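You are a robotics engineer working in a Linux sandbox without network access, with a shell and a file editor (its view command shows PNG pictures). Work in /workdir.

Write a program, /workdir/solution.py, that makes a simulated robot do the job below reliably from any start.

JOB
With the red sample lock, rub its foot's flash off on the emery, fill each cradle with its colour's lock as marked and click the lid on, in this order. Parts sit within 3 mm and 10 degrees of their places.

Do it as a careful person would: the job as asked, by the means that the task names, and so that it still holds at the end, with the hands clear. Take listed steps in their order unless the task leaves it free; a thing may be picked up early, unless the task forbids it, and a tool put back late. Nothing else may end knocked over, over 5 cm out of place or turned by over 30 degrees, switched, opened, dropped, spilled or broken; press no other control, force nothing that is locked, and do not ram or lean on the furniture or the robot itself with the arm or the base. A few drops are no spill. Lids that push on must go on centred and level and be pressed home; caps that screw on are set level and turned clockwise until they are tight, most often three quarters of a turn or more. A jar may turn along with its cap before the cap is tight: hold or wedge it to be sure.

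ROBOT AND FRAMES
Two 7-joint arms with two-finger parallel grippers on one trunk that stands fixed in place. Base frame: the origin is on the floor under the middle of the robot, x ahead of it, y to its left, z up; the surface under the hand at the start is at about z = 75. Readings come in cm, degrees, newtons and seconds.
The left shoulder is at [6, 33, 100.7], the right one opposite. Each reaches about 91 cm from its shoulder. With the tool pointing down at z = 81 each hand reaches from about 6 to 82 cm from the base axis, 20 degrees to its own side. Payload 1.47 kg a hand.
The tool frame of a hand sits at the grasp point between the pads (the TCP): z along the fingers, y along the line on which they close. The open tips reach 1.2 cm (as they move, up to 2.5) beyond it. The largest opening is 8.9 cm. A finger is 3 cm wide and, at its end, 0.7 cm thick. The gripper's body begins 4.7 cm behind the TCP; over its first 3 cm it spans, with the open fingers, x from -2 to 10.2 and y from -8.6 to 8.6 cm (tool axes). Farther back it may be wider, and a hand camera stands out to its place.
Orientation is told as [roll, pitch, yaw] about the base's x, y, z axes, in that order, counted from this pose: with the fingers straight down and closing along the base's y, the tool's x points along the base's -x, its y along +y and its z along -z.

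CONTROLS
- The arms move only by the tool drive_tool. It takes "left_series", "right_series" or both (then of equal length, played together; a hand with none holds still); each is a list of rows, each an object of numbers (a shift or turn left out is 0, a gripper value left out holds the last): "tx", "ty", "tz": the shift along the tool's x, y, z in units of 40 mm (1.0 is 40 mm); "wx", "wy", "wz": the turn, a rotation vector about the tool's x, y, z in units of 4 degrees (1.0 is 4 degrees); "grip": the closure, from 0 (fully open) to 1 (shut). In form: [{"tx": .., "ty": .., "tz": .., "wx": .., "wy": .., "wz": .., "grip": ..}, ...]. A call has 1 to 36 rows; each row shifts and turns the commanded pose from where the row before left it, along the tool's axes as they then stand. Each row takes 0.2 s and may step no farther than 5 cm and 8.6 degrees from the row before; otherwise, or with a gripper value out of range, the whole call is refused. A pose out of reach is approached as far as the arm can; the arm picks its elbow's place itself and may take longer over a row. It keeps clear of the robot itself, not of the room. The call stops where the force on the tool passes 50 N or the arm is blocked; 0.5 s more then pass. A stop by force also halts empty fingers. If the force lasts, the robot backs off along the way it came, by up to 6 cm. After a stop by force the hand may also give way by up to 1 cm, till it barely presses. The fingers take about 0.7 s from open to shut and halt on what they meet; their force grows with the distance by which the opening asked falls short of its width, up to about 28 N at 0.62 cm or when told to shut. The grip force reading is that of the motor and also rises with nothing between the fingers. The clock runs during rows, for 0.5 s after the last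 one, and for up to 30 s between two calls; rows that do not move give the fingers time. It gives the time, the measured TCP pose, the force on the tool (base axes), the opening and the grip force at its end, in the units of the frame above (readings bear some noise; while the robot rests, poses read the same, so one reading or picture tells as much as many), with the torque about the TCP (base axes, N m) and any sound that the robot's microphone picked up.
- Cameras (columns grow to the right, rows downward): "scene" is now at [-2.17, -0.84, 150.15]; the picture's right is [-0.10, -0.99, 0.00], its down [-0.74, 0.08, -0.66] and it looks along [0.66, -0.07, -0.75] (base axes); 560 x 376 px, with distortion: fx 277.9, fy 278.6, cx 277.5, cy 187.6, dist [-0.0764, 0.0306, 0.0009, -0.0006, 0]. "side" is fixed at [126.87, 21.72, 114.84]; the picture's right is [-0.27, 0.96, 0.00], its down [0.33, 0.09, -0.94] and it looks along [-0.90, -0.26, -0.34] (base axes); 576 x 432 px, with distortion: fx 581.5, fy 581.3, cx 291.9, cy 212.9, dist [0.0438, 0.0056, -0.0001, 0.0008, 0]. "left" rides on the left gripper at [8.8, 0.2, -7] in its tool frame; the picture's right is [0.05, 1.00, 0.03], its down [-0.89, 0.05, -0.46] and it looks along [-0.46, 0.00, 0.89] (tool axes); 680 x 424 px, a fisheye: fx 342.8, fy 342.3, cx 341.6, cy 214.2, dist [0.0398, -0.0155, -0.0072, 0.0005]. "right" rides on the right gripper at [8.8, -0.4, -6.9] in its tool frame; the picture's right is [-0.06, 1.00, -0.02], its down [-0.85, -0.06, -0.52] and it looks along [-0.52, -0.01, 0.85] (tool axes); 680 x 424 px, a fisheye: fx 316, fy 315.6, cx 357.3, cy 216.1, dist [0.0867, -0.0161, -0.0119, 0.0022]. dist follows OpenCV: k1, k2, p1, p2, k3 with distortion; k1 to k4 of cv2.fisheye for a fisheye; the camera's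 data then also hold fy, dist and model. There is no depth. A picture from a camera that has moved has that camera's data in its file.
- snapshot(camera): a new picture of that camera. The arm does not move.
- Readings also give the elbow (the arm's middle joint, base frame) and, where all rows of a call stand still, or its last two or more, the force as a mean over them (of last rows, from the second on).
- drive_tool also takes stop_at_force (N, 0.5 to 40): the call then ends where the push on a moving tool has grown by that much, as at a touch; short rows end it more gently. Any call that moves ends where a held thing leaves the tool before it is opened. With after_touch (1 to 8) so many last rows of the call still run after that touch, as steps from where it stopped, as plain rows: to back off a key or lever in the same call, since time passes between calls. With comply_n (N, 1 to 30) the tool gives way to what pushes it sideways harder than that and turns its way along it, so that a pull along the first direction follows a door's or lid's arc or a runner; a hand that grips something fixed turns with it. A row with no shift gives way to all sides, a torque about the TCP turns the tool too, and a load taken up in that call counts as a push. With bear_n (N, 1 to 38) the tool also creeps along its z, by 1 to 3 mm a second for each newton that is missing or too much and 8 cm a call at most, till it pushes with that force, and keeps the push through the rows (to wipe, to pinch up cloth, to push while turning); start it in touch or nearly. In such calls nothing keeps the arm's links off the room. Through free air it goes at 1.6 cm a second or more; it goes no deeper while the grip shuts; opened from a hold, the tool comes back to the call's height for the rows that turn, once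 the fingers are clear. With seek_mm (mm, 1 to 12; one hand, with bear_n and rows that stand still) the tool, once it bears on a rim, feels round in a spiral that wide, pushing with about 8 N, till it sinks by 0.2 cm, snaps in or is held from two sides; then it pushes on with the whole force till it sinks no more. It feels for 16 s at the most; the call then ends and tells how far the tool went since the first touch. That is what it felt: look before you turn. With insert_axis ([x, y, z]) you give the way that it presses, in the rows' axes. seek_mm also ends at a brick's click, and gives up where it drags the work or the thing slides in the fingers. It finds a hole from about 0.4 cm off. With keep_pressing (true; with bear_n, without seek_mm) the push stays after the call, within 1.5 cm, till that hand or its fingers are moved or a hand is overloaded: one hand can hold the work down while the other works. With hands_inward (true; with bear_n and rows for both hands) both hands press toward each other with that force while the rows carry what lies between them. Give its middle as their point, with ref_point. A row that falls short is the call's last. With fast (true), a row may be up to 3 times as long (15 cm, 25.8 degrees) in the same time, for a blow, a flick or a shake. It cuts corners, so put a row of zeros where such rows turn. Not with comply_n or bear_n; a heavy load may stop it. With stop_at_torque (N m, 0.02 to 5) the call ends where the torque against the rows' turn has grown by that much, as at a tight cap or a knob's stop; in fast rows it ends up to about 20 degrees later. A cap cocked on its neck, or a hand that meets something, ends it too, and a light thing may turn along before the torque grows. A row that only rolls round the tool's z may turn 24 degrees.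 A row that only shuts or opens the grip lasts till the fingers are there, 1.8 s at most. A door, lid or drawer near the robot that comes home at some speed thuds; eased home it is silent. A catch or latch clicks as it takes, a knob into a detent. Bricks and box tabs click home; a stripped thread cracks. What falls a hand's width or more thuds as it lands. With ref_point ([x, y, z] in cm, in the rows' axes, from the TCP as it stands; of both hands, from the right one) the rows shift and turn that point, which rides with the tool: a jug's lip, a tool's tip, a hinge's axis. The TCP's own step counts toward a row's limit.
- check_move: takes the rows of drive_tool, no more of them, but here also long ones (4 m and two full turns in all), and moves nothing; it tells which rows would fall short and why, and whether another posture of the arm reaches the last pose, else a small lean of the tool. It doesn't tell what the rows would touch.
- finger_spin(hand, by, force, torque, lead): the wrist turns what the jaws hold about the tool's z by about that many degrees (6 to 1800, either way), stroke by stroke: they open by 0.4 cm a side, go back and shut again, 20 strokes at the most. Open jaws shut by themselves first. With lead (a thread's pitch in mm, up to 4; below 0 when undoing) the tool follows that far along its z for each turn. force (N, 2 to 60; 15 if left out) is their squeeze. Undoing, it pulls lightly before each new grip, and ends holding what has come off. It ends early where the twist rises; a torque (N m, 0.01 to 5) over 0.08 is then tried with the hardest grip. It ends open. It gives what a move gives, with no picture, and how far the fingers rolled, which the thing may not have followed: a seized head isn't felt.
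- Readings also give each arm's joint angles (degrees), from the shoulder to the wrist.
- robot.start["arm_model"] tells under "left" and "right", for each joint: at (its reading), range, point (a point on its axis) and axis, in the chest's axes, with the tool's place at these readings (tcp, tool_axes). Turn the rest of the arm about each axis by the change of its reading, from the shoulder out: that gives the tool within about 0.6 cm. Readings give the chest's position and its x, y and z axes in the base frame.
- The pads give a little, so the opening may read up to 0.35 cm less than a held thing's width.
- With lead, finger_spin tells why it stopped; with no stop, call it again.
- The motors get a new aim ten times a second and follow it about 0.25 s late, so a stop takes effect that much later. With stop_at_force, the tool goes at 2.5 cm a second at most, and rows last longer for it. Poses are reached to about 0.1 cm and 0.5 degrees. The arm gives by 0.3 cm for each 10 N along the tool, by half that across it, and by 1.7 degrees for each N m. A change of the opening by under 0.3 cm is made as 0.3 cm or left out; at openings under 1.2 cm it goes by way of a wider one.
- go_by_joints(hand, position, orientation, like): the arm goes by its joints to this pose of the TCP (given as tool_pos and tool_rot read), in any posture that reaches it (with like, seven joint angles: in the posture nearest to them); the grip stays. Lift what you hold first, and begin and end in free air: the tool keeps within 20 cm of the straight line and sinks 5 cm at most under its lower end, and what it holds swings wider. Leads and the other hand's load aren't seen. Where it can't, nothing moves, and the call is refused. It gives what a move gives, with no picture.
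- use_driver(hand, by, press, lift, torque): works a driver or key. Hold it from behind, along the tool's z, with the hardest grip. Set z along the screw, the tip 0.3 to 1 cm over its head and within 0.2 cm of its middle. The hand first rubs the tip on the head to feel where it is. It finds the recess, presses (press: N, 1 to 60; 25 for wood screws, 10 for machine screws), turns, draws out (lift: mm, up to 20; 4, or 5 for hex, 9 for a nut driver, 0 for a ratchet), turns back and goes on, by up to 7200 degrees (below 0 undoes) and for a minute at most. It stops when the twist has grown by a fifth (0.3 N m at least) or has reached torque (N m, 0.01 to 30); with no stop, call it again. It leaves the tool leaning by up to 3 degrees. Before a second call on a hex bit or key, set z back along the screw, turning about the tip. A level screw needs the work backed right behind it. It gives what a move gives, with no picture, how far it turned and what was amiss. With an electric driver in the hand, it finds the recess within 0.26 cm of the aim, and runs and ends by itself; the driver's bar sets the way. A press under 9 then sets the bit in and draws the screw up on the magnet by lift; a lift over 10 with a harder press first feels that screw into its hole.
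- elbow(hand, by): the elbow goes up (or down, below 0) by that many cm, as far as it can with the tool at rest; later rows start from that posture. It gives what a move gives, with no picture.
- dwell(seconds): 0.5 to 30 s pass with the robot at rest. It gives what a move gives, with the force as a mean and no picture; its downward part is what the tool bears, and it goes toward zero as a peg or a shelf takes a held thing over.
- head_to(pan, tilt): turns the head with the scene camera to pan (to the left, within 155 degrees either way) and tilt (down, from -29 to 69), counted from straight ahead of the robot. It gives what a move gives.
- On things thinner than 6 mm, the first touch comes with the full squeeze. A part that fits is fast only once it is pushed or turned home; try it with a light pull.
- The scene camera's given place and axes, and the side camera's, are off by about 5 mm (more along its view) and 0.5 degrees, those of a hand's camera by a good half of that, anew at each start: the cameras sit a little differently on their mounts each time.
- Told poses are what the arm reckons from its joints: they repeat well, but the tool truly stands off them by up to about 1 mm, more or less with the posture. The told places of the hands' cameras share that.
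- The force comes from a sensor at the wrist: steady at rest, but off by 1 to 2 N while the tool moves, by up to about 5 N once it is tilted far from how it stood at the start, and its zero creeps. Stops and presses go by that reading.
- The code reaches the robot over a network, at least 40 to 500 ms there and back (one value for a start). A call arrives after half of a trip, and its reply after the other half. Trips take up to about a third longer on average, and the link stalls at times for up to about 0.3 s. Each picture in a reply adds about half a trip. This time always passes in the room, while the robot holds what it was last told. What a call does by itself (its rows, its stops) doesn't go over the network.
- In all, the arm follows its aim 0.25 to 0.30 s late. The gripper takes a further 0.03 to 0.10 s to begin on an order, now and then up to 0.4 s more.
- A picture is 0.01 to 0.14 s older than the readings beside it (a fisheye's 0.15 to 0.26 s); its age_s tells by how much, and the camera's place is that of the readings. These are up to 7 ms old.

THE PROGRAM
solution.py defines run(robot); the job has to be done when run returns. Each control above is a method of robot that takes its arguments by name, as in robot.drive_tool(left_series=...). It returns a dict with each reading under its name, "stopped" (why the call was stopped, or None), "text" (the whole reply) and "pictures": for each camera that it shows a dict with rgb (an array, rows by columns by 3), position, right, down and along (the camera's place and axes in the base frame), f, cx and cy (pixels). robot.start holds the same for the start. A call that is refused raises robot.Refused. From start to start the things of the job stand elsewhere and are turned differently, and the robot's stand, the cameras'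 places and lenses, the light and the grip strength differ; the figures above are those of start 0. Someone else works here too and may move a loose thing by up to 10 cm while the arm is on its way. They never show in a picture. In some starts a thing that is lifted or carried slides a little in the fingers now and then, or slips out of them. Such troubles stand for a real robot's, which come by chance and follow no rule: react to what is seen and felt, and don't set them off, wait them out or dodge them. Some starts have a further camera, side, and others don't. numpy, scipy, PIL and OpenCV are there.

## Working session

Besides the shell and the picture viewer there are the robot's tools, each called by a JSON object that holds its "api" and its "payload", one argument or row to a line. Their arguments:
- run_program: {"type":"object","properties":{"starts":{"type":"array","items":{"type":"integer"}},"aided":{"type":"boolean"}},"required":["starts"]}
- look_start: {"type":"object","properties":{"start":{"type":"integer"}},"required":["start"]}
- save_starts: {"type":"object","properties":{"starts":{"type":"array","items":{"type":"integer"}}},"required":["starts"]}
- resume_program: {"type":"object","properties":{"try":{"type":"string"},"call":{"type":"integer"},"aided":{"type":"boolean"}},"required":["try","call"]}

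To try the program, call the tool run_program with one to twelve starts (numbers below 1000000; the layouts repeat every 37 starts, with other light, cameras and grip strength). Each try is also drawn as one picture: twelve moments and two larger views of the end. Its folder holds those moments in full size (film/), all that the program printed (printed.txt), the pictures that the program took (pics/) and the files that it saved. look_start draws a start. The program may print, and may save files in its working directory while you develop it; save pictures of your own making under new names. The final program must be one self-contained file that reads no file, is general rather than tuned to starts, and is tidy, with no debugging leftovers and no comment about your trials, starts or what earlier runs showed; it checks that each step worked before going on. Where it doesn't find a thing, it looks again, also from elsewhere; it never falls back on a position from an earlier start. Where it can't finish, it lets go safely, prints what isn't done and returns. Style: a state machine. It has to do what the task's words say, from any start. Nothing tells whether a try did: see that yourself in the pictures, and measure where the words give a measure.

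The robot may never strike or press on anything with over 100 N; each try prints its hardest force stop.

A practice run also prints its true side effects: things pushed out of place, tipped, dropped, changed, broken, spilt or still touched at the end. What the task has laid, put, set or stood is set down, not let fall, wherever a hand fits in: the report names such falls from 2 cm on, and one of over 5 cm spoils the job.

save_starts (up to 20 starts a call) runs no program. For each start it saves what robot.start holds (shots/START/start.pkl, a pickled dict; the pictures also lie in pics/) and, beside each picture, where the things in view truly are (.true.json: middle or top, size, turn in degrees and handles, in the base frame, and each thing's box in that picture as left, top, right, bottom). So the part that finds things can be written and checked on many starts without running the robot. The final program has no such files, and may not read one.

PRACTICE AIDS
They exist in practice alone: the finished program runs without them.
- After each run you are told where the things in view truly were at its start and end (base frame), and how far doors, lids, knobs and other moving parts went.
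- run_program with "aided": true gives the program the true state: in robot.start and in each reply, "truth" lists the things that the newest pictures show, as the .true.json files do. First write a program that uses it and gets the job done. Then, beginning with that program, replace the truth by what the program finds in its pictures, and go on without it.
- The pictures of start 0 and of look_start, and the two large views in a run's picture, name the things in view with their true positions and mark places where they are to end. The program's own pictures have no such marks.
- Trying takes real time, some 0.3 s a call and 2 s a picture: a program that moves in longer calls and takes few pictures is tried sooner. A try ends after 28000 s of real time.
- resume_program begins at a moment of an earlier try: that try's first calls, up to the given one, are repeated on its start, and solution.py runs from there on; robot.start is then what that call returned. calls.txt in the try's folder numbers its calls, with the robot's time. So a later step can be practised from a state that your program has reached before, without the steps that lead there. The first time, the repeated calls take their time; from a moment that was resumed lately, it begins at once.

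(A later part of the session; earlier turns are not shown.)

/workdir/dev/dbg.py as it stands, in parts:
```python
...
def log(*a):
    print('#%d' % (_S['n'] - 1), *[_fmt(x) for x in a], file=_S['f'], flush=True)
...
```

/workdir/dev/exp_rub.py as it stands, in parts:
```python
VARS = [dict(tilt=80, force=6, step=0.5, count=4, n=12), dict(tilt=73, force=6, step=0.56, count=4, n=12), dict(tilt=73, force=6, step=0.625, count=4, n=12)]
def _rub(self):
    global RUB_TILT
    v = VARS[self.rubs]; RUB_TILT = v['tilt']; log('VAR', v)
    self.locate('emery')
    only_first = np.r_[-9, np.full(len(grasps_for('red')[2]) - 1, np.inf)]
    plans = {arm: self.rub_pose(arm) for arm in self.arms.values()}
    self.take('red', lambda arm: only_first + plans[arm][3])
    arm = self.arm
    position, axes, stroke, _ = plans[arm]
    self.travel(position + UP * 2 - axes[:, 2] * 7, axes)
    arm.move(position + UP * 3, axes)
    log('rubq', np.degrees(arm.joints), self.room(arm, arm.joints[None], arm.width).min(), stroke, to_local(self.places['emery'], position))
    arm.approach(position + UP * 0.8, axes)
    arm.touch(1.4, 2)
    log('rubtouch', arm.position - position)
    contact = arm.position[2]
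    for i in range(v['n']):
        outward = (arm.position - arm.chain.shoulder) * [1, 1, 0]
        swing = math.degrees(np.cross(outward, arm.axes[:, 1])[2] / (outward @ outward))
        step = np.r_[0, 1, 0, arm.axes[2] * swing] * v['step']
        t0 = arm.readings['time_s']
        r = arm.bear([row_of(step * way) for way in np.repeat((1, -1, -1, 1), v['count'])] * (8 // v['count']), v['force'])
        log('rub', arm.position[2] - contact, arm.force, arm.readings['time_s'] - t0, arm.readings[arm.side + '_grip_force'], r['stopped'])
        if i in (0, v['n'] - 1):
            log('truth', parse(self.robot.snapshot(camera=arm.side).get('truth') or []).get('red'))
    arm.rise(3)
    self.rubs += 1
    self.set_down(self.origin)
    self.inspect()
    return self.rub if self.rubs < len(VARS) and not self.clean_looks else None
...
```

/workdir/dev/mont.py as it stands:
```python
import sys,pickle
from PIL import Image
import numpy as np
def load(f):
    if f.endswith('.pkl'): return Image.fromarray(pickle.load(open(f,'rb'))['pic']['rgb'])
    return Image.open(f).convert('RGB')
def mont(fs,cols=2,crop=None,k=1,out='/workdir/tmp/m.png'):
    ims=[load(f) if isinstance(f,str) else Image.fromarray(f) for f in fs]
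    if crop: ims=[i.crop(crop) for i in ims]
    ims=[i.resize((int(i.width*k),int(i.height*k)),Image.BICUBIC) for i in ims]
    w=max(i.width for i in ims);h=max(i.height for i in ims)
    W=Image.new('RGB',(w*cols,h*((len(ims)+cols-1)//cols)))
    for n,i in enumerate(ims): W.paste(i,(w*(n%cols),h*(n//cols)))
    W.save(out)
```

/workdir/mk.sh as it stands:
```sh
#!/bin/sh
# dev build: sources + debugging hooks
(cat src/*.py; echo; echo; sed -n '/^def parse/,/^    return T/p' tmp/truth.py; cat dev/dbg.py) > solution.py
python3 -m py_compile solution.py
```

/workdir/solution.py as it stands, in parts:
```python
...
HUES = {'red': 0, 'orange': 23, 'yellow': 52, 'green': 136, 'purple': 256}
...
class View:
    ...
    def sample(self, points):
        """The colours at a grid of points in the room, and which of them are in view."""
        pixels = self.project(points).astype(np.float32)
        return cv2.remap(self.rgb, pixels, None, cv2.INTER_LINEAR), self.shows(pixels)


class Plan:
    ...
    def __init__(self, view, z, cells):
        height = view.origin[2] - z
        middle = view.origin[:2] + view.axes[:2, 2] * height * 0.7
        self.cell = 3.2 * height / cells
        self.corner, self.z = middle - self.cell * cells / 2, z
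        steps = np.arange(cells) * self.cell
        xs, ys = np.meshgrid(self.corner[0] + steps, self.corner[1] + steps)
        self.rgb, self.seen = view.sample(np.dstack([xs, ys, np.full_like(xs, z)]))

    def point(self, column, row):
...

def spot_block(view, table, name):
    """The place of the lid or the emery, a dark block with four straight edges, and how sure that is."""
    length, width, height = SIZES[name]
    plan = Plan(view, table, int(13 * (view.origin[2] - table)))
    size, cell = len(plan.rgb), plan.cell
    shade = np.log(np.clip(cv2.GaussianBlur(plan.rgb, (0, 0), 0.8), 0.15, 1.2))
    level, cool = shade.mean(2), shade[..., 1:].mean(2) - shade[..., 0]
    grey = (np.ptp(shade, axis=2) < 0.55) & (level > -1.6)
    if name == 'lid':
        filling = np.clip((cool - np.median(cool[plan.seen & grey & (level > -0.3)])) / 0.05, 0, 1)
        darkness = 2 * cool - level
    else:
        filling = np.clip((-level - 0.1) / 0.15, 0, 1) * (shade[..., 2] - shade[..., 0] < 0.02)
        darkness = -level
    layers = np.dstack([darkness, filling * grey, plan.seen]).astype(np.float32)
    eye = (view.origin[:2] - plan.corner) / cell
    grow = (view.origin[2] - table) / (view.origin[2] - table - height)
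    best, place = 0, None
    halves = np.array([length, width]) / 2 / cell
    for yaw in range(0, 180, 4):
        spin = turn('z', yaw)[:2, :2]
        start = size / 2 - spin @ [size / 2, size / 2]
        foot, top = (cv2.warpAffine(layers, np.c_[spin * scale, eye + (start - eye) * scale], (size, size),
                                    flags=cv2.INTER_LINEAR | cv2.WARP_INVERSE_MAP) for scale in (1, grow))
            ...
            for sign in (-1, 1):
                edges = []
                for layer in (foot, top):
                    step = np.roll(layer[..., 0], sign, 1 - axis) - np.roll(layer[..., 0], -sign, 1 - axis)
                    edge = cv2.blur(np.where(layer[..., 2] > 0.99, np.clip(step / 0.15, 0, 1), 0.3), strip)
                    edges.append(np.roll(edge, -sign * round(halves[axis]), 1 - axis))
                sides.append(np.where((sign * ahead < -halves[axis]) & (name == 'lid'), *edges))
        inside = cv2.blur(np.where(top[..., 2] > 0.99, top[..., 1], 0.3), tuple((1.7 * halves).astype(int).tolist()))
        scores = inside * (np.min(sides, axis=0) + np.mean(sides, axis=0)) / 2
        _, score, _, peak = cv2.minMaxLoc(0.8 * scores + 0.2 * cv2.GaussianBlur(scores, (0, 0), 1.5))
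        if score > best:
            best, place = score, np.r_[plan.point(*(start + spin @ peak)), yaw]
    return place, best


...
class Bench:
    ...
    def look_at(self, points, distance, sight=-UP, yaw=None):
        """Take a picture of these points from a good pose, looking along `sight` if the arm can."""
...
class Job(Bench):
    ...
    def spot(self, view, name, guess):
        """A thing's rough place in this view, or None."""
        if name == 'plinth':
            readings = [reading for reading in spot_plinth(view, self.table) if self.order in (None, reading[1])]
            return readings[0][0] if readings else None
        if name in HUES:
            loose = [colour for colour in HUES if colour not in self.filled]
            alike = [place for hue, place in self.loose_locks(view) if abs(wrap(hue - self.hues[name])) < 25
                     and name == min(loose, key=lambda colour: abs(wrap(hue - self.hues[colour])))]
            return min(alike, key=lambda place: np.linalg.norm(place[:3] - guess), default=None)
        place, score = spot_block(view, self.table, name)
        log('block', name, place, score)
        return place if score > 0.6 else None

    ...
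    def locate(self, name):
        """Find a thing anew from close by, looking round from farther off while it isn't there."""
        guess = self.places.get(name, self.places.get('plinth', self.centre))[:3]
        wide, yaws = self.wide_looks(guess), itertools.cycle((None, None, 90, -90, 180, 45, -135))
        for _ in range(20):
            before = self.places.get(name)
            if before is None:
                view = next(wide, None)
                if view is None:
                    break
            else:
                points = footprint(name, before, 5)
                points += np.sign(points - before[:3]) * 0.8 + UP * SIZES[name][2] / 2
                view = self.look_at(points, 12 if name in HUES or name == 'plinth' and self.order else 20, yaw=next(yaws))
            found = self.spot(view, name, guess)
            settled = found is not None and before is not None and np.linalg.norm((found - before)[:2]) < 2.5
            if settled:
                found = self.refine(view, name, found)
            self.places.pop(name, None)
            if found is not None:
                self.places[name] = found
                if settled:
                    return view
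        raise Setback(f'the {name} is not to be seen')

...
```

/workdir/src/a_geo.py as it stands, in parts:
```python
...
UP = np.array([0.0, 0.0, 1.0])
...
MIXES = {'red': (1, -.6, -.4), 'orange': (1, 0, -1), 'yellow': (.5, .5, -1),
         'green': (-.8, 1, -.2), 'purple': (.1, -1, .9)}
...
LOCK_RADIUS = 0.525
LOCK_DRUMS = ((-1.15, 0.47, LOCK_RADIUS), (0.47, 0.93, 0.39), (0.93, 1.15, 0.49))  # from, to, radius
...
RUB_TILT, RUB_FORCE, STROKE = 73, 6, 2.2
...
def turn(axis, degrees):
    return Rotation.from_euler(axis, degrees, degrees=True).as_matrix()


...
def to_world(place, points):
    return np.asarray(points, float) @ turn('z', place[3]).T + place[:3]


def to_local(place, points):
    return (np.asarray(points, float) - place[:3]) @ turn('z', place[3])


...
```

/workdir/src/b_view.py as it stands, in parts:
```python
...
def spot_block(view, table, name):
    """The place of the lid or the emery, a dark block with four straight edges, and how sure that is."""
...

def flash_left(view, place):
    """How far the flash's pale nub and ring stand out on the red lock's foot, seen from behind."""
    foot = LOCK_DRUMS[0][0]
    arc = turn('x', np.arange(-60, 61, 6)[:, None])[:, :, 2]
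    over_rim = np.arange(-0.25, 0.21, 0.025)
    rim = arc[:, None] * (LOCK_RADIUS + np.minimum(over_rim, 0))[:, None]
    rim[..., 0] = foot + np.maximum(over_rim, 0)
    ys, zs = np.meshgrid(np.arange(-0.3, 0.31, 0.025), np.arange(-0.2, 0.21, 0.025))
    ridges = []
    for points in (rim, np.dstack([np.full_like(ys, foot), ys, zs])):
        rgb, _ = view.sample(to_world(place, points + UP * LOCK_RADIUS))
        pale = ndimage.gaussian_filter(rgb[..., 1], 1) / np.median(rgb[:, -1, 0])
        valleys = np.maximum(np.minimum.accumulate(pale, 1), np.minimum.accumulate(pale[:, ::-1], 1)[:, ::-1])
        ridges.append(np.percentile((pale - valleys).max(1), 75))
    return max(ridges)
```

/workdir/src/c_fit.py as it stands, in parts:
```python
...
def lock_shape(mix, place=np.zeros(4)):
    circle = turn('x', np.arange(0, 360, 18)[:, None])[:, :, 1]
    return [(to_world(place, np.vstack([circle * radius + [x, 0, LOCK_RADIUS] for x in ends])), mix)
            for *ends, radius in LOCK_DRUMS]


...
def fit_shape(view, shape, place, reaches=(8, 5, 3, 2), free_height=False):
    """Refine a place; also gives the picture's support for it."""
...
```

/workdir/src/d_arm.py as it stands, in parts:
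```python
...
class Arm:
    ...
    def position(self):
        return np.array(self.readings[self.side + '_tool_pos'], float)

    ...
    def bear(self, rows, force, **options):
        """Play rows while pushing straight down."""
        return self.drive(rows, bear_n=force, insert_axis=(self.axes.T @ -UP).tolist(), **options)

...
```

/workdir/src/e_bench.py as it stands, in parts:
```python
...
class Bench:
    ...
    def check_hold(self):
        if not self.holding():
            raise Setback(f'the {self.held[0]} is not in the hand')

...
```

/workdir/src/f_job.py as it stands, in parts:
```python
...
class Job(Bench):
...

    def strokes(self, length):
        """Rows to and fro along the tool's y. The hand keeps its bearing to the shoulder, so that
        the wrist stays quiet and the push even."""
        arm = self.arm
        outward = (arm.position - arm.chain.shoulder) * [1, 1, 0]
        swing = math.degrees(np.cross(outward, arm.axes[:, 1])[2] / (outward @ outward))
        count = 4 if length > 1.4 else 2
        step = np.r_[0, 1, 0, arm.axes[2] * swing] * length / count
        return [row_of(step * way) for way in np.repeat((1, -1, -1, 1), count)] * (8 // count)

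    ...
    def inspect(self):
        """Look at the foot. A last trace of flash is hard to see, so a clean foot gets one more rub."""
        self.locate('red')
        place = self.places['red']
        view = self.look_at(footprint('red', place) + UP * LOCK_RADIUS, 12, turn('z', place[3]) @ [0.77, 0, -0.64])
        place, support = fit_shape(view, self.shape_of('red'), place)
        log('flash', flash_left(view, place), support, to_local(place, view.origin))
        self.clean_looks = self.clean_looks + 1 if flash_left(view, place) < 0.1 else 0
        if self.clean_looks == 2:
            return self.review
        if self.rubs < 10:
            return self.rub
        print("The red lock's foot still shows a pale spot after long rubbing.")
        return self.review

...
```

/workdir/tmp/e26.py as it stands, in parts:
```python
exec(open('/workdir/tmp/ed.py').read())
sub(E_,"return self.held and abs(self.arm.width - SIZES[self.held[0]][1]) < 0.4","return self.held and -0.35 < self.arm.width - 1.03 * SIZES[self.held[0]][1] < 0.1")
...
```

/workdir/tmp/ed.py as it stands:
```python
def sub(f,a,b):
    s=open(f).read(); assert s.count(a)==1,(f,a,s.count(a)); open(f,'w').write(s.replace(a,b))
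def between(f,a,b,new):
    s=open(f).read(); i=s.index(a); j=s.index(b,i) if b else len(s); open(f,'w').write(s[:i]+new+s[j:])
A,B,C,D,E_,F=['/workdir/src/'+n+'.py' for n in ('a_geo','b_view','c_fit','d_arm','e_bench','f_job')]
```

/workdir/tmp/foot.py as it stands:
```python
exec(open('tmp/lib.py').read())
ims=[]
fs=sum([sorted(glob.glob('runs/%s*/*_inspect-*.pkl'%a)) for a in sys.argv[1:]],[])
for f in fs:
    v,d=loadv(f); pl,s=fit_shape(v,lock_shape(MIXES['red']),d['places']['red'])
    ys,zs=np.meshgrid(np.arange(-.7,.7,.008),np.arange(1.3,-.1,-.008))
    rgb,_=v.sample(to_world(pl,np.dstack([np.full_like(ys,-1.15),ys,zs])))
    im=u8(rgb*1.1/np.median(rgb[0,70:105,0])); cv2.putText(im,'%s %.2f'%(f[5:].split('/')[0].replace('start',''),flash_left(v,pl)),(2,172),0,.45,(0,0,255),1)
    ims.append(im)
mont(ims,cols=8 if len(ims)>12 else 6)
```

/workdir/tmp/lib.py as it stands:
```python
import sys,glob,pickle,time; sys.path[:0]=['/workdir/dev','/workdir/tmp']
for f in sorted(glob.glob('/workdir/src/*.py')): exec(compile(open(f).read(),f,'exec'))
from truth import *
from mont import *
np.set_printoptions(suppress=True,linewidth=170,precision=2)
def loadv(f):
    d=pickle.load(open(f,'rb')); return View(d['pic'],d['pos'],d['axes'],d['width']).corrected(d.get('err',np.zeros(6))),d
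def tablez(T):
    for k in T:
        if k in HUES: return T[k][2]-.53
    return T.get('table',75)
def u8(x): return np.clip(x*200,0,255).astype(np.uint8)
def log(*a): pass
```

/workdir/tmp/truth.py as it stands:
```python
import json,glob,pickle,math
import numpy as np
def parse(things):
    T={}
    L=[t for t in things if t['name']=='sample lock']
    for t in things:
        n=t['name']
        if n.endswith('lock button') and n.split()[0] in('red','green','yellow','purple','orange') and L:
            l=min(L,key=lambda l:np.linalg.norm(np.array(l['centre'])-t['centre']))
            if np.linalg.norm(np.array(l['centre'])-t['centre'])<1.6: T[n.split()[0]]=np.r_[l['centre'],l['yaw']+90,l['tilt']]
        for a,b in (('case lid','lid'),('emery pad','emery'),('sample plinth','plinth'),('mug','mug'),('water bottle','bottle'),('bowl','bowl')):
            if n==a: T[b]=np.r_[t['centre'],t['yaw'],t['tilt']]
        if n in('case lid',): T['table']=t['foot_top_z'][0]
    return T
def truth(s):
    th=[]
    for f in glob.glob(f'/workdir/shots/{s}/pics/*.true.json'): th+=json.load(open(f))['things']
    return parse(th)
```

```bash
cd /workdir && cat > tmp/blocks.py <<'E'
exec(open('tmp/lib.py').read())
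import os
from multiprocessing import Pool
cv2.setNumThreads(1)
def one(r):
    fs=sorted(glob.glob(r+'/*.pkl')); T={}; out=[]
    D=[loadv(f) for f in fs[:26]]
    for v,d in D[::-1]: T.update(d['truth'])
    if 'emery' not in T: return r,[],T
    for f,(v,d) in zip(fs,D):
        T.update(d['truth'])
        if 'wide' in f:
            for n in('emery','lid'):
                p,s=spot_block(v,T['table'],n) if spot_block.__code__.co_argcount==3 else spot_block(v,T['table'],n,T['plinth'])
                if p is None: continue
                slant=np.linalg.norm((p[:3]-v.origin)[:2])/(v.origin[2]-T['table'])
                out.append((n,os.path.basename(f)[:3],s,np.linalg.norm((p-T[n][:4])[:2]),np.linalg.norm((p-T['plinth'][:4])[:2]),slant))
    return r,out,T
rs=sorted(glob.glob('runs/02[0157]_*'))
allo=[]
with Pool(8) as P:
    for r,out,T in P.imap(one,rs):
        if not out: continue
        print(r[5:],'em',to_local(T['plinth'],T['emery'][:3])[:2].round(0),'|',' '.join('%s%.2f%s'%(n[0],s,'' if e<2.5 else '!(%.0f,%.1f)'%(dp,sl)) for n,i,s,e,dp,sl in out if s>0.42 or e<2.5))
        allo+=out
for n in('emery','lid'):
    print(n,'true',np.sort([o[2] for o in allo if o[0]==n and o[3]<2.5]),'false',np.sort([o[2] for o in allo if o[0]==n and o[3]>=2.5])[-12:])
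E
nproc; time python3 tmp/blocks.py
```

```text
2
020_start0 em [-15.   2.] | e0.43!(36,0.9) l0.46 e0.44!(37,1.1) l0.57 e0.81 l0.39 e0.75 l0.96
020_start1 em [-17.   5.] | l0.27 l0.95 e0.81 l0.43 e0.86 l0.93
020_start5 em [-15.  -2.] | l0.69 l0.41 e0.59!(46,1.4) l0.37 e0.89 l0.65 l0.50 e0.46!(29,1.0) l0.61 e0.46!(29,1.0) l0.58 e0.45!(20,0.7) e0.73 l0.93
020_start6 em [-19.   8.] | e0.53!(42,1.2) l0.96 e0.49!(39,1.2) l0.95 e0.43!(18,0.7) l0.19 e0.80 l0.95
020_start7 em [-14. -11.] | l0.33 l0.33 e0.77 l0.95 e0.44!(46,1.6) e0.45!(47,1.6) e0.92 l0.94
020_start8 em [-16.  10.] | l0.97 e0.89 l0.45 e0.90 l0.97 e0.90 l0.98 l0.48 l0.40
021_start10 em [-16.  14.] | e0.48!(34,0.7) l0.95 e0.54!(34,0.9) l0.68 e0.56 l0.38 e0.76 l0.38
021_start11 em [-19.   4.] | e0.73 l0.82 e0.74 l0.36 e0.39 l0.96
021_start12 em [-18.   7.] | l0.45 e0.86 l0.46 e0.86 l0.69 e0.88 l0.71 e0.72 l0.86
021_start13 em [-21.   2.] | e0.43!(42,1.3) l0.96 e0.70 e0.73 e0.63 e0.35 e0.44!(39,1.3) l0.94
021_start14 em [-17.  -0.] | e0.51!(44,1.1) l0.87 e0.68 l0.92 e0.72
021_start2 em [-15. -16.] | e0.93 l0.95 e0.91 l0.94
021_start3 em [-17.   9.] | l0.89 e0.79 l0.97 e0.42 l0.72
021_start4 em [-18.  13.] | l0.96 e0.87 l0.95
021_start8 em [-16.  10.] | e0.91 l0.60 e0.90 l0.97 e0.87 l0.97 e0.26 l0.45 l0.40
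021_start9 em [-21.   0.] | e0.59!(49,1.5) l0.37 e0.91 l0.65
025_start11 em [-19.   4.] | e0.81 l0.82 e0.76 l0.36 e0.39 l0.96
025_start13 em [-21.   2.] | l0.96 e0.76 e0.68 e0.69 e0.36 e0.47!(39,1.3) l0.92
025_start15 em [-18.  -4.] | e0.43!(33,0.8) l0.51 l0.43 e0.71 l0.79 e0.54!(48,1.6) l0.47 e0.46 e0.46!(18,0.6) e0.49!(41,1.5) e0.89 l0.79 e0.81 l0.79
025_start16 em [-20.   3.] | e0.45!(35,0.8) l0.95 l0.64 l0.45 e0.47!(43,1.6) e0.88 l0.94
025_start17 em [-9. 15.] | e0.47!(55,1.6) l0.59 l0.93 e0.86 l0.56
025_start18 em [-14. -11.] | e0.47!(43,1.2) l0.25 e0.67 l0.90 e0.43 l0.90 e0.44 l0.90 l0.95 e0.42!(30,0.9) e0.48!(30,1.0) e0.52 l0.90 e0.47!(30,1.0) l0.56 e0.85
025_start19 em [-15.   6.] | e0.37 l0.84 e0.74 l0.78 e0.73 l0.85 e0.80 l0.95 l0.71
025_start20 em [-17.  13.] | e0.53!(42,1.1) l0.49 e0.34 l0.50 e0.75 l0.78 l0.32
025_start21 em [-14.   6.] | l0.50 l0.46 e0.88 e0.43!(47,1.7) e0.90 l0.94 e0.95 l0.95
025_start22 em [-13.  -9.] | l0.95 l0.26 l0.25 e0.55 l0.95 e0.81 l0.93
025_start23 em [-16.   9.] | l0.90 e0.89 e0.88 e0.86 e0.76 l0.32 e0.59 e0.49!(38,1.3) l0.73
025_start24 em [-20.  -4.] | e0.80 l0.94 e0.87 l0.95 e0.51 l0.53 l0.95 e0.55 l0.95
027_start15 em [-18.  -4.] | e0.43!(33,0.8) l0.74 l0.51 l0.72 e0.72 l0.89 e0.61!(48,1.6) l0.82 e0.45!(48,0.4) e0.54!(45,1.0) l0.51 l0.95 l0.26 l0.18 l0.32 l0.38 l0.95 l0.96 e0.59!(45,0.5) l0.50 e0.86 l0.80
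emery true [0.26 0.34 0.35 0.36 0.37 0.39 0.39 0.42 0.43 0.44 0.46 0.51 0.52 0.55 0.55 0.56 0.59 0.63 0.67 0.68 0.68 0.69 0.7  0.71 0.72 0.72 0.72 0.73 0.73 0.73 0.73 0.74 0.74
 0.75 0.75 0.76 0.76 0.76 0.76 0.77 0.79 0.8  0.8  0.8  0.81 0.81 0.81 0.81 0.81 0.85 0.86 0.86 0.86 0.86 0.86 0.86 0.87 0.87 0.87 0.88 0.88 0.88 0.88 0.89 0.89 0.89
 0.89 0.9  0.9  0.9  0.9  0.91 0.91 0.91 0.92 0.93 0.95] false [0.49 0.49 0.51 0.53 0.53 0.54 0.54 0.54 0.59 0.59 0.59 0.61]
lid true [0.18 0.19 0.25 0.25 0.26 0.26 0.27 0.32 0.32 0.32 0.33 0.33 0.36 0.36 0.37 0.37 0.38 0.38 0.38 0.39 0.4  0.4  0.41 0.43 0.43 0.45 0.45 0.45 0.45 0.46 0.46 0.46 0.47
 0.48 0.49 0.5  0.5  0.5  0.5  0.51 0.51 0.51 0.53 0.56 0.56 0.57 0.58 0.59 0.6  0.61 0.64 0.65 0.65 0.68 0.69 0.69 0.71 0.71 0.72 0.72 0.73 0.74 0.78 0.78 0.79 0.79
 0.79 0.8  0.82 0.82 0.82 0.84 0.85 0.86 0.87 0.89 0.89 0.9  0.9  0.9  0.9  0.9  0.92 0.92 0.93 0.93 0.93 0.93 0.94 0.94 0.94 0.94 0.94 0.94 0.95 0.95 0.95 0.95 0.95
 0.95 0.95 0.95 0.95 0.95 0.95 0.95 0.95 0.95 0.95 0.95 0.95 0.95 0.96 0.96 0.96 0.96 0.96 0.96 0.96 0.96 0.97 0.97 0.97 0.97 0.97 0.98] false [0.36 0.36 0.37 0.38 0.38 0.38 0.38 0.39 0.39 0.4  0.42 0.42]
real	1m55.155s
user	3m23.052s
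sys	0m7.670s
```

```bash
cd /workdir && python3 - <<'E'
exec(open('tmp/ed.py').read())
sub(B,'''def spot_block(view, table, name):
    """The place of the lid or the emery, a dark block with four straight edges, and how sure that is."""
''','''def spot_block(view, table, name, plinth):
    """The place of the lid or the emery, a dark block with four straight edges not far from the
    plinth, and how sure that is."""
''')
sub(B,'''        scores = inside * (np.min(sides, axis=0) + np.mean(sides, axis=0)) / 2
''','''        scores = inside * (np.min(sides, axis=0) + np.mean(sides, axis=0)) / 2 * foot[..., 3]
''')
sub(B,'''    layers = np.dstack([darkness, filling * grey, plan.seen]).astype(np.float32)
''','''    near = np.clip(((50 if name == 'lid' else 42) - np.hypot(plan.xs - plinth[0], plan.ys - plinth[1])) / 12, 0, 1)
    layers = np.dstack([darkness, filling * grey, plan.seen, near]).astype(np.float32)
''')
sub(B,'''        xs, ys = np.meshgrid(self.corner[0] + steps, self.corner[1] + steps)
        self.rgb, self.seen = view.sample(np.dstack([xs, ys, np.full_like(xs, z)]))
''','''        self.xs, self.ys = np.meshgrid(self.corner[0] + steps, self.corner[1] + steps)
        self.rgb, self.seen = view.sample(np.dstack([self.xs, self.ys, np.full_like(self.xs, z)]))
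''')
sub(F,"spot_block(view, self.table, name)","spot_block(view, self.table, name, self.places['plinth'])")
sub(F,'''                view = self.look_at(points, 12 if name in HUES or name == 'plinth' and self.order else 20, yaw=next(yaws))
''','''                distance = {'lid': 23, 'emery': 23, 'plinth': 12 if self.order else 20}.get(name, 12)
                view = self.look_at(points, distance, yaw=next(yaws))
''')
between('dev/exp_rub.py','VARS =','def _rub',"VARS = [dict(tilt=73, force=6, step=0.45, count=4, n=14, pre=1), dict(tilt=73, force=6, step=0.625, count=4, n=12, pre=0)]\n")
sub('dev/exp_rub.py',"    for i in range(v['n']):\n","    v0 = v\n    for i in range(v['n']):\n        v = dict(v0, step=1.0, count=2) if i < v0['pre'] else v0\n")
E
grep -h "MOVED lid" runs/0[12]*/log.txt | head -20; ./mk.sh; cat dev/exp_rub.py >> solution.py
```

```text
#26 MOVED lid [44.10 -15.00 76.20 -16.00 0.00] [37.00 -19.50 76.20 -16.00 0.00]
#67 MOVED lid [47.30 40.70 76.70 86.00 2.00] [46.90 14.70 76.10 -56.00 0.00]
```

{"api": "run_program", "payload": {
  "starts": [15],
  "aided": true
}}

```text
start 15: the program ran to its end; ended at 326 s after 118 calls; force stops 0; side effects: none; picture: runs/028_start15/film.png
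truly, at the start (base frame, cm): sample lock middle [33.7, 51.7, 75.4], turned -60.0 degrees; sample lock middle [35.0, 33.8, 75.4], turned -74.0 degrees; sample lock middle [39.6, 24.8, 75.4], turned 165.0 degrees; sample lock middle [41.5, 47.8, 75.4], turned -85.0 degrees; sample lock middle [39.0, 51.5, 75.4], turned -21.0 degrees; case lid middle [43.8, 13.0, 76.2], turned -109.0 degrees; mug middle [60.5, 1.5, 79.7], turned -86.0 degrees; red lock button middle [34.6, 52.2, 75.4], slid to -0.0 (shut 0.0, open 0.4); orange lock button middle [39.4, 52.6, 75.4], slid to -0.0 (shut 0.0, open 0.4); lid middle [74.9, 1.8, 95.9], turned 124.0 degrees; purple lock button middle [42.7, 47.9, 75.4], slid to -0.0 (shut 0.0, open 0.4); yellow lock button middle [39.3, 23.7, 75.4], slid to -0.0 (shut 0.0, open 0.4); emery pad middle [48.4, 57.5, 75.6], turned -94.0 degrees; green lock button middle [36.1, 34.1, 75.4], slid to -0.0 (shut 0.0, open 0.4); water bottle middle [74.9, 1.8, 85.5], turned 124.0 degrees; sample plinth middle [49.7, 38.9, 75.8], turned -97.0 degrees
truly, at the end (base frame, cm): sample lock middle [33.9, 51.8, 75.4], turned -60.0 degrees; sample lock middle [35.0, 33.8, 75.4], turned -74.0 degrees; sample lock middle [39.6, 24.8, 75.4], turned 165.0 degrees; sample lock middle [41.5, 47.8, 75.4], turned -85.0 degrees; sample lock middle [39.0, 51.5, 75.4], turned -21.0 degrees; case lid middle [43.8, 13.0, 76.2], turned -109.0 degrees; orange lock button middle [39.4, 52.6, 75.4], slid to -0.0 (shut 0.0, open 0.4); red lock button middle [34.8, 52.4, 75.4], slid to -0.0 (shut 0.0, open 0.4); purple lock button middle [42.7, 47.9, 75.4], slid to -0.0 (shut 0.0, open 0.4); emery pad middle [48.4, 57.5, 75.6], turned -94.0 degrees; green lock button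 middle [36.1, 34.1, 75.4], slid to -0.0 (shut 0.0, open 0.4); sample plinth middle [49.7, 38.9, 75.8], turned -97.0 degrees; springless cord lock middle [60.5, 47.7, 75.4], turned 69.0 degrees; cord lock button middle [60.9, 48.8, 75.4], slid to -0.0 (shut 0.0, open 0.4); cord lock button middle [62.6, 44.3, 75.4], slid to -0.0 (shut 0.0, open 0.4); blocked cord lock middle [63.4, 43.5, 75.4], turned -134.0 degrees
truly, parts that move: red lock button slides from 0 (shut) to 4 (open) mm: -0 at the start, -0 to -0 on the way, -0 at the end; orange lock button slides from 0 (shut) to 4 (open) mm: -0 at the start, -0 to -0 on the way, -0 at the end; purple lock button slides from 0 (shut) to 4 (open) mm: -0 at the start, -0 to -0 on the way, -0 at the end; yellow lock button slides from 0 (shut) to 4 (open) mm: -0 at the start, -0 to -0 on the way, -0 at the end; green lock button slides from 0 (shut) to 4 (open) mm: -0 at the start, -0 to -0 on the way, -0 at the end; cord lock button slides from 0 (shut) to 4 (open) mm: -0 at the start, -0 to -0 on the way, -0 at the end
```

```bash
cd /workdir && cat runs/028_start15/log.txt | grep -v "route\|second\|lock red" | cut -c1-170; python3 tmp/foot.py 028
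```

```text
#1 calib left [0.23 0.08 0.03 0.06 0.11 0.14] 0.73
#6 letters 0.03 0.00 [green yellow red purple orange]
#7 block emery [54.76 7.34 74.89 40.00] 0.38
#7 block lid [43.76 13.16 74.89 72.00] 0.46
#8 block emery [63.73 21.17 74.89 164.00] 0.24
#8 block lid [14.46 41.46 74.89 0.00] 0.38
#8 hues [359.07 21.82 50.73 131.09 253.93] 5
#9 block lid [49.76 38.77 74.89 84.00] 0.21
#10 block lid [15.15 42.17 74.89 176.00] 0.31
#11 block lid [20.67 49.84 74.89 4.00] 0.21
#12 block lid [43.70 13.15 74.89 76.00] 0.80
#13 block lid [43.82 13.09 74.89 68.00] 0.92
#13 fit lid [43.79 13.12 74.89 71.13] 0.80
#14 block emery [48.14 57.77 74.89 176.00] 0.84
#15 block emery [48.44 57.63 74.89 176.00] 0.93
#15 fit emery [48.26 57.57 74.89 176.83] 0.49
#15 table 74.80 -0.09
#15 VAR {'tilt': 73, 'force': 6, 'step': 0.45, 'count': 4, 'n': 14, 'pre': 1}
#16 block emery [48.41 57.58 74.80 176.00] 0.95
#16 fit emery [48.24 57.55 74.80 176.16] 0.74
#18 ground 0.03
#18 rubq [11.40 46.00 -18.70 99.60 -52.20 80.70 141.90] 3.53 2.01 [-2.91 -0.29 4.16]
#18 rubtouch [0.00 0.03 -0.02]
#18 rub -0.24 [-2.50 -2.40 7.30] 7.10 27.90 None
#18 truth [50.40 59.20 77.10 118.00 2.00]
#18 rub -0.23 [-1.90 -0.90 4.50] 7.30 28.20 None
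#18 rub -0.23 [-1.90 -0.80 4.70] 7.10 28.00 None
#18 rub -0.22 [-1.60 -1.10 4.80] 7.10 27.90 None
#18 rub -0.23 [-1.50 -1.30 4.60] 7.10 27.50 None
#18 rub -0.23 [-1.70 -1.50 4.80] 7.10 27.80 None
#18 rub -0.23 [-1.90 -1.80 5.40] 7.10 28.00 None
#18 rub -0.21 [-2.00 -1.90 5.50] 7.10 28.40 None
#18 rub -0.21 [-2.60 -2.40 7.50] 7.10 27.80 None
#18 rub -0.21 [-2.10 -1.10 5.60] 7.00 27.50 None
#18 rub -0.21 [-1.80 -1.90 5.30] 7.10 28.30 None
#18 rub -0.21 [-1.90 -1.00 4.40] 7.10 27.50 None
#18 rub -0.21 [-1.60 -1.40 5.00] 7.10 27.70 None
#18 rub -0.21 [-1.80 -1.40 5.00] 7.10 27.70 None
#18 truth [50.30 59.30 77.10 118.00 2.00]
#20 flash 0.08 0.75 [-7.55 1.27 9.84]
```

```bash
cd /workdir && cat > tmp/foot2.py <<'E'
exec(open('tmp/lib.py').read())
def fl(view, place, k):
    foot = LOCK_DRUMS[0][0]
    arc = turn('x', np.arange(-60, 61, 6)[:, None])[:, :, 2]
    over_rim = np.arange(-0.3, 0.26, 0.025)
    rim = arc[:, None] * (LOCK_RADIUS + np.minimum(over_rim, 0))[:, None]
    rim[..., 0] = foot + np.maximum(over_rim, 0)
    ys, zs = np.meshgrid(np.arange(-0.3, 0.31, 0.025), np.arange(-0.2, 0.21, 0.025))
    ridges = []
    for points in (rim, np.dstack([np.full_like(ys, foot), ys, zs])):
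        rgb, _ = view.sample(to_world(place, points + UP * LOCK_RADIUS))
        pale = ndimage.gaussian_filter(rgb[..., 1], (1.5,1.2)) / np.median(rgb[:, -1, 0])
        r = pale[:, k:-k] - np.maximum(pale[:, :-2*k], pale[:, 2*k:])
        ridges.append(np.percentile(r.max(1), 75))
    return ridges
R=[]
for f in sorted(glob.glob('runs/0[12]*/*_inspect-*.pkl')):
    v,d=loadv(f)
    if 'places' not in d: continue
    pl,s=fit_shape(v,lock_shape(MIXES['red']),d['places']['red'])
    ys,zs=np.meshgrid(np.arange(-.7,.7,.012),np.arange(1.3,-.1,-.012))
    rgb,_=v.sample(to_world(pl,np.dstack([np.full_like(ys,-1.15),ys,zs])))
    im=u8(rgb*1.1/np.median(rgb[0,45:70,0])); r=fl(v,pl,6)
    cv2.putText(im,'%.2f %.2f|%.2f'%(*r,flash_left(v,pl)),(0,114),0,.42,(0,0,255),1); cv2.putText(im,f[5:].split('/')[0].replace('start',''),(0,10),0,.4,(0,0,255),1)
    R.append((max(r),im))
R.sort(key=lambda r:r[0]); print(len(R),np.array([r[0] for r in R]))
mont([r[1] for r in R],cols=13)
E
python3 tmp/foot2.py
```

```text
108 [0.01 0.01 0.01 0.01 0.01 0.01 0.02 0.02 0.02 0.02 0.02 0.02 0.02 0.02 0.02 0.02 0.02 0.03 0.03 0.03 0.03 0.03 0.03 0.03 0.03 0.03 0.03 0.03 0.03 0.03 0.03 0.03 0.03
 0.03 0.04 0.04 0.04 0.04 0.04 0.04 0.04 0.04 0.04 0.05 0.05 0.05 0.05 0.06 0.06 0.06 0.07 0.08 0.08 0.08 0.08 0.09 0.1  0.11 0.13 0.14 0.2  0.2  0.2  0.21 0.22 0.23
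 0.23 0.23 0.25 0.25 0.26 0.27 0.27 0.27 0.28 0.28 0.29 0.3  0.31 0.32 0.32 0.32 0.33 0.33 0.34 0.35 0.35 0.36 0.36 0.37 0.38 0.38 0.39 0.39 0.4  0.4  0.41 0.43 0.43
 0.44 0.45 0.46 0.47 0.47 0.47 0.48 0.49 0.49]
```

View /workdir/tmp/m.png

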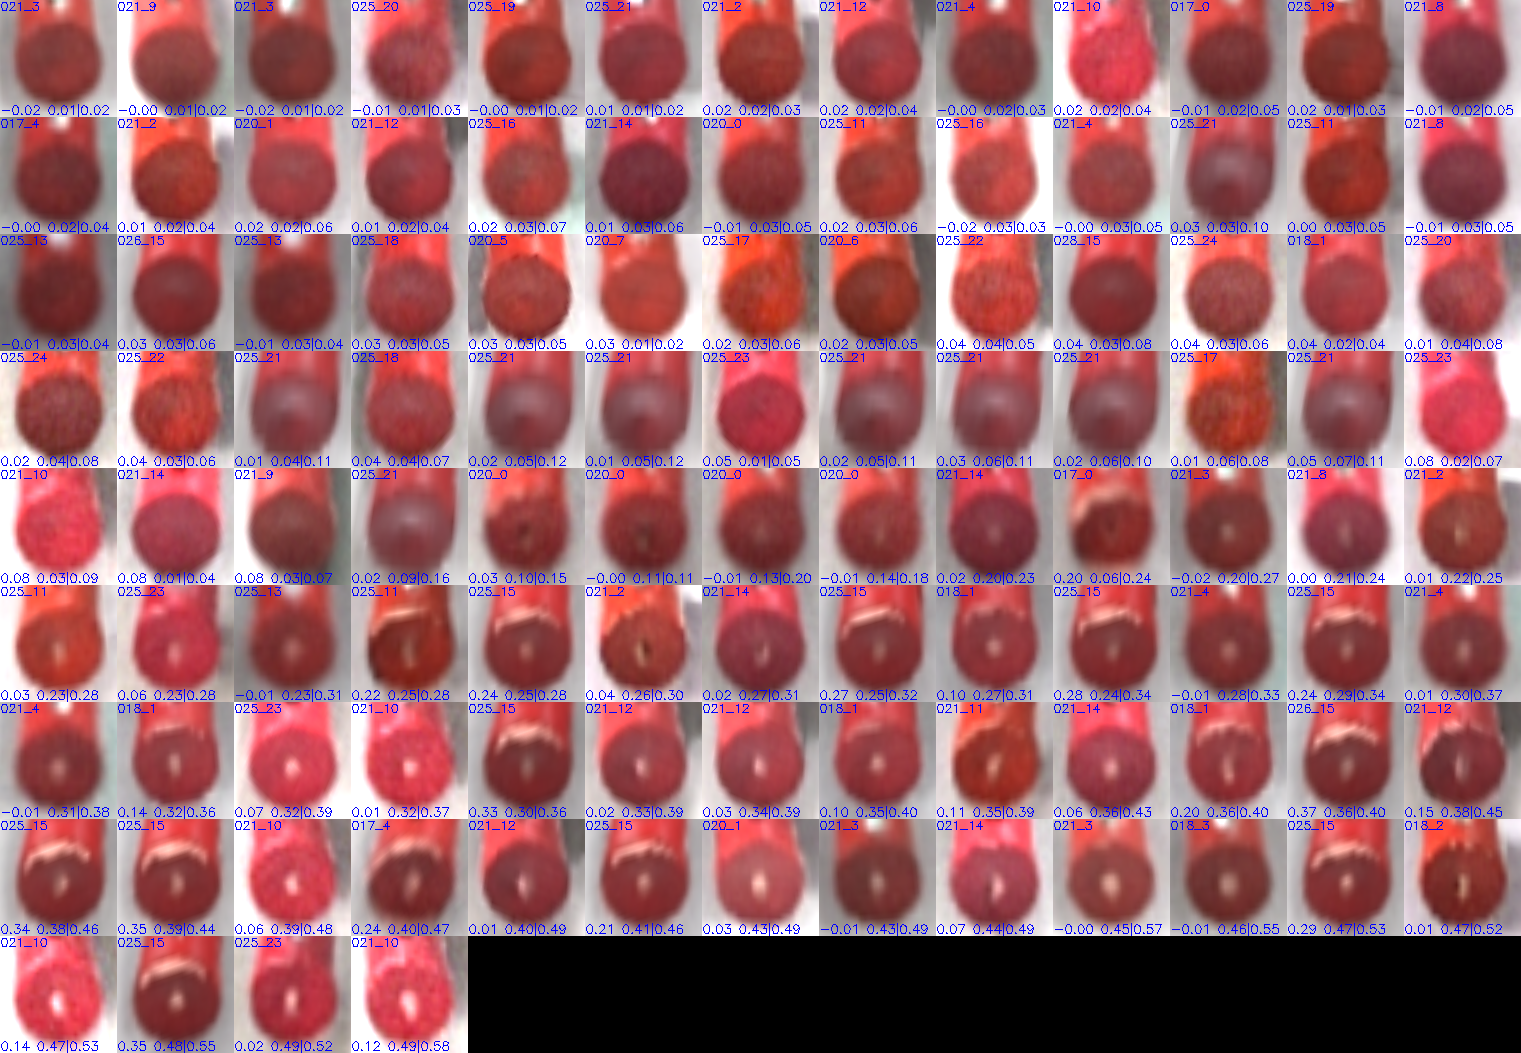

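```bash
cd /workdir && python3 - <<'E'
exec(open('tmp/ed.py').read())
between(B,'def flash_left',None,'''def flash_left(view, place):
    """How far the flash's pale nub and ring stand out on the red lock's foot, seen from behind.
    Both are narrow, unlike a lamp's sheen."""
    foot = LOCK_DRUMS[0][0]
    arc = turn('x', np.arange(-60, 61, 6)[:, None])[:, :, 2]
    over_rim = np.arange(-0.3, 0.26, 0.025)
    rim = arc[:, None] * (LOCK_RADIUS + np.minimum(over_rim, 0))[:, None]
    rim[..., 0] = foot + np.maximum(over_rim, 0)
    ys, zs = np.meshgrid(np.arange(-0.3, 0.31, 0.025), np.arange(-0.2, 0.21, 0.025))
    ridges = []
    for points, weight in ((rim, 0.6), (np.dstack([np.full_like(ys, foot), ys, zs]), 1.0)):
        rgb, _ = view.sample(to_world(place, points + UP * LOCK_RADIUS))
        pale = ndimage.gaussian_filter(rgb[..., 1], (1.5, 1.2)) / np.median(rgb[:, -1, 0])
        ridge = pale[:, 6:-6] - np.maximum(pale[:, :-12], pale[:, 12:])
        ridges.append(weight * np.percentile(ridge.max(1), 75))
    return max(ridges)


''')
sub(F,"flash_left(view, place) < 0.1 else","flash_left(view, place) < 0.08 else")
sub(F,"def strokes(self, length):","def strokes(self, length, brisk):")
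sub(F,"count = 4 if length > 1.4 else 2\n","count = (2 if length > 1.4 else 1) * (1 if brisk else 2)\n")
sub(F,'''        contact = arm.position[2]
        for _ in range(12):
            arm.bear(self.strokes(stroke), RUB_FORCE)
            log('rub', arm.position[2] - contact, arm.force)
            self.check_hold()
            if arm.position[2] < contact - 0.45:  # the lock has crept back; the fingers would rub next
                break
''','''        contact, brisk = arm.position[2], False
        for _ in range(12):
            arm.bear(self.strokes(stroke, brisk), RUB_FORCE)
            log('rub', arm.position[2] - contact, arm.force)
            self.check_hold()
            sunk = contact - arm.position[2]
            if sunk > 0.45:  # the lock has crept back; the fingers would rub next
                break
            brisk = sunk < 0.22  # brisk strokes settle the foot flat on the emery
''')
E
cat src/c_fit.py
```

```text
# ---------------------------------------------------------------- fitting shapes to outlines
# A shape is a list of convex parts: (corners, colour mix). A part with no mix only hides others.

def solve(misses, values, tolerance):
    """Gauss-Newton steps that give little weight to misses beyond the tolerance."""
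    for _ in range(5):
        now = misses(values)
        slopes = np.transpose([misses(values + step) - now for step in np.eye(len(values)) * 1e-4]) * 1e4
        weights = 1 / np.hypot(1, now / tolerance)
        values = values - np.linalg.lstsq(slopes * weights[:, None], now * weights, rcond=None)[0]
    return values


def lock_shape(mix, place=np.zeros(4)):
    circle = turn('x', np.arange(0, 360, 18)[:, None])[:, :, 1]
    return [(to_world(place, np.vstack([circle * radius + [x, 0, LOCK_RADIUS] for x in ends])), mix)
            for *ends, radius in LOCK_DRUMS]


def seat(index):
    """The place of a lock in this cradle, in the plinth's frame."""
    return np.array([(index - 2) * CRADLE_PITCH, CRADLE_Y, SEAT, -90])


def plinth_shape(order, filled):
    shape = []
    for index, colour in enumerate(order):
        for ys, zs in (((-1.55, 1.55), (DECK, 1.72)), ((-1.55, -1.35), (1.72, CRADLE_TOP)),
                       ((1.35, 1.55), (1.72, CRADLE_TOP))):
            shape.append((box((-0.725, 0.725), ys, zs) + seat(index)[:3] * [1, 1, 0], MIXES[colour]))
        if colour in filled:
            shape += lock_shape(None, seat(index))
    return shape


def lid_shape():
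    return [(box((-0.5, 0.5), (-0.5, 0.5), (0, 1)) * SIZES['lid'], (-2.5, 0.3, 1.5))]


def emery_shape():
    return [(box((-5.85, 5.85), (-3.35, 3.35), (1.3, SIZES['emery'][2])), DARK)]


def finger_shape(width):
    """Each finger's pad, plate and rib, and the knuckle that hides their roots."""
    parts = ((1.43, (0, 0.19), (-3.5, -0.17), DARK), (1.6, (0.19, 0.69), (-3.5, -0.26), DARK),
             (0.7, (0.69, 1.43), (-3.5, -1.055), DARK), (1.6, (-0.15, 1.45), (-6, -3.2), None))
    return [(box((-half, half), side * (width / 2 + np.array(ys)), tip_length(width) + np.array(zs)), mix)
            for side in (-1, 1) for half, ys, zs, mix in parts]


def outline(view, shape, place):
    """Points on the shape's outline (in its own frame), their outward normals in the picture, their mixes."""
    eye = to_local(place, view.origin)
    facing = Rotation.align_vectors([-eye], [UP])[0].as_matrix()

    def flat(points):
        local = (points - eye) @ facing
        return local[:, :2] / local[:, 2:] * view.focal[0]

    hulls = [ConvexHull(flat(corners)) for corners, _ in shape]
    found = []
    for (corners, mix), hull in zip(shape, hulls):
        if mix is None:
            continue
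        ring = np.r_[hull.vertices, hull.vertices[0]]
        run = np.r_[0, np.cumsum(np.linalg.norm(np.diff(hull.points[ring], axis=0), axis=1))]
        marks = np.arange(1, run[-1] - 0.1, 2.0)
        points, ahead = (np.transpose([np.interp(marks + step, run, column) for column in corners[ring].T])
                         for step in (0, 0.01))
        just_outside = flat(points) + (flat(ahead) - flat(points))[:, ::-1] * [150, -150]
        free = np.ones(len(points), bool)
        for other in hulls:
            free &= (just_outside @ other.equations[:, :2].T + other.equations[:, 2]).max(1) > 0
        along = view.project(to_world(place, ahead)) - view.project(to_world(place, points))
        normals = along[:, ::-1] * [1, -1] / np.linalg.norm(along, axis=1, keepdims=True)
        found.append(np.c_[points, normals, np.tile(mix, (len(points), 1))][free])
    return np.split(np.vstack(found), [3, 5], axis=1)


class Edges:
    """The edges that a picture has within `reach` pixels of a shape's outline."""

    def __init__(self, view, shape, place, reach):
        points, normals, mixes = outline(view, shape, place)
        pixels = view.project(to_world(place, points))
        steps = np.arange(-reach - 1, reach + 1.1, 0.5)
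        across = (pixels[:, None] + normals[:, None] * steps[:, None]).astype(np.float32)
        profiles = (cv2.remap(view.rgb, across, None, cv2.INTER_LINEAR) * mixes[:, None]).sum(2)
        falls = -2 * ndimage.gaussian_filter1d(profiles, 1.4, axis=1, order=1, mode='nearest')
        peaks = falls[:, 2:-2].argmax(1) + 2
        before, top, after = (falls[np.arange(len(peaks)), peaks + step] for step in (-1, 0, 1))
        offsets = steps[peaks] + np.clip((before - after) / (before - 2 * top + after - 1e-9), -1, 1) / 4
        shown = view.shows(pixels)
        good = shown & (top > 0.03) & (top >= before) & (top >= after)
        self.points, self.normals = points[good], normals[good]
        self.pixels = (pixels + normals * offsets[:, None])[good]
        self.expected = (normals.T * np.where(shown, 1, 0.15)) @ normals

    def misses(self, view, place):
        return ((view.project(to_world(place, self.points)) - self.pixels) * self.normals).sum(1)

    def support(self, view, place):
        """The share of the outline that the edges bear out, in the direction where it is least."""
        if len(self.points) < 15:
            return 0.0
        misses = self.misses(view, place)
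        close = np.exp(-(misses - np.clip(np.median(misses), -1, 1)) ** 2)
        return linalg.eigvalsh((self.normals.T * close) @ self.normals, self.expected)[0]


def fit_shape(view, shape, place, reaches=(8, 5, 3, 2), free_height=False):
    """Refine a place; also gives the picture's support for it."""
    free = np.diag([1.0, 1.0, float(free_height), 10.0])
    for reach in reaches:
        edges = Edges(view, shape, place, reach)
        # The fifth unknown is how far blur draws all edges inward.
        step = solve(lambda step: np.r_[edges.misses(view, place + free @ step[:4]) - step[4], step],
                     np.zeros(5), reach / 3)
        place = place + free @ step[:4]
    return place, edges.support(view, place)


def fit_lock(view, colour, rough):
    """A lock's place, the right way round, and the support for it."""
    shape = lock_shape(MIXES[colour])
    place, _ = fit_shape(view, shape, rough, (8, 5))
    return fit_shape(view, shape, place + [0, 0, 0, 180 * (necking(view, place) < 0)])


def fit_camera(views):
    """How a camera sits off its told place, from the fingers in its pictures; and the support."""
    error, origin = np.zeros(6), np.zeros(4)
    views = [view.from_tool() for view in views]
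    for reach in (22, 16, 10, 6, 4, 2):
        edges = [Edges(view.corrected(error), finger_shape(view.width), origin, reach) for view in views]
        error = solve(lambda error: np.concatenate(
            [found.misses(view.corrected(error), origin) for view, found in zip(views, edges)]
            + [np.repeat(error * [0.2, 0.2, 0.2, 1, 1, 1], 100)]), error, reach / 3)
    return error, min(found.support(view.corrected(error), origin) for view, found in zip(views, edges))
```

```bash
cd /workdir && cat dev/fault.py; for d in runs/02[234]_*; do echo "== $d"; cat $d/printed.txt; done
```

```text
# ---- fault injection
_n = {'lower': 0}
_shift0 = held_shift
def held_shift(*a):
    _n['lower'] += 1
    d = {1: 0.4, 3: -0.4, 5: 0.33, 7: -0.3}.get(_n['lower'], 0)
    if d: log('FAULT', d)
    return float(np.clip(_shift0(*a) - d, -0.44, 0.44))
Job.rub = lambda self: self.review
== runs/022_start15
review: the green did not sit right
review: the yellow did not sit right
== runs/022_start16
review: the red did not sit right
review: the green did not sit right
review: the yellow did not sit right
== runs/022_start19
review: the green did not sit right
review: the green is not in the hand
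review: the orange is not in the hand
fill: the orange is not to be seen
fill: the orange is not to be seen
fill: the orange is not to be seen
fill: the orange is not to be seen
fill: the orange is not to be seen
Not done: rubbing the red lock's flash off, filling the red cradle, filling the orange cradle, filling the yellow cradle, filling the green cradle, filling the purple cradle, clicking the lid on
== runs/023_start17
== runs/023_start19
== runs/023_start20
== runs/024_start19
review: the yellow did not sit right
review: the red did not sit right
== runs/024_start21
review: the red did not sit right
review: the orange did not sit right
recover: something is in the way
recover: something is in the way
recover: something is in the way
recover: something is in the way
recover: something is in the way
Not done: rubbing the red lock's flash off, filling the orange cradle, filling the yellow cradle, filling the green cradle, filling the purple cradle, clicking the lid on
finish: something is in the way
== runs/024_start23
review: the yellow did not sit right
```

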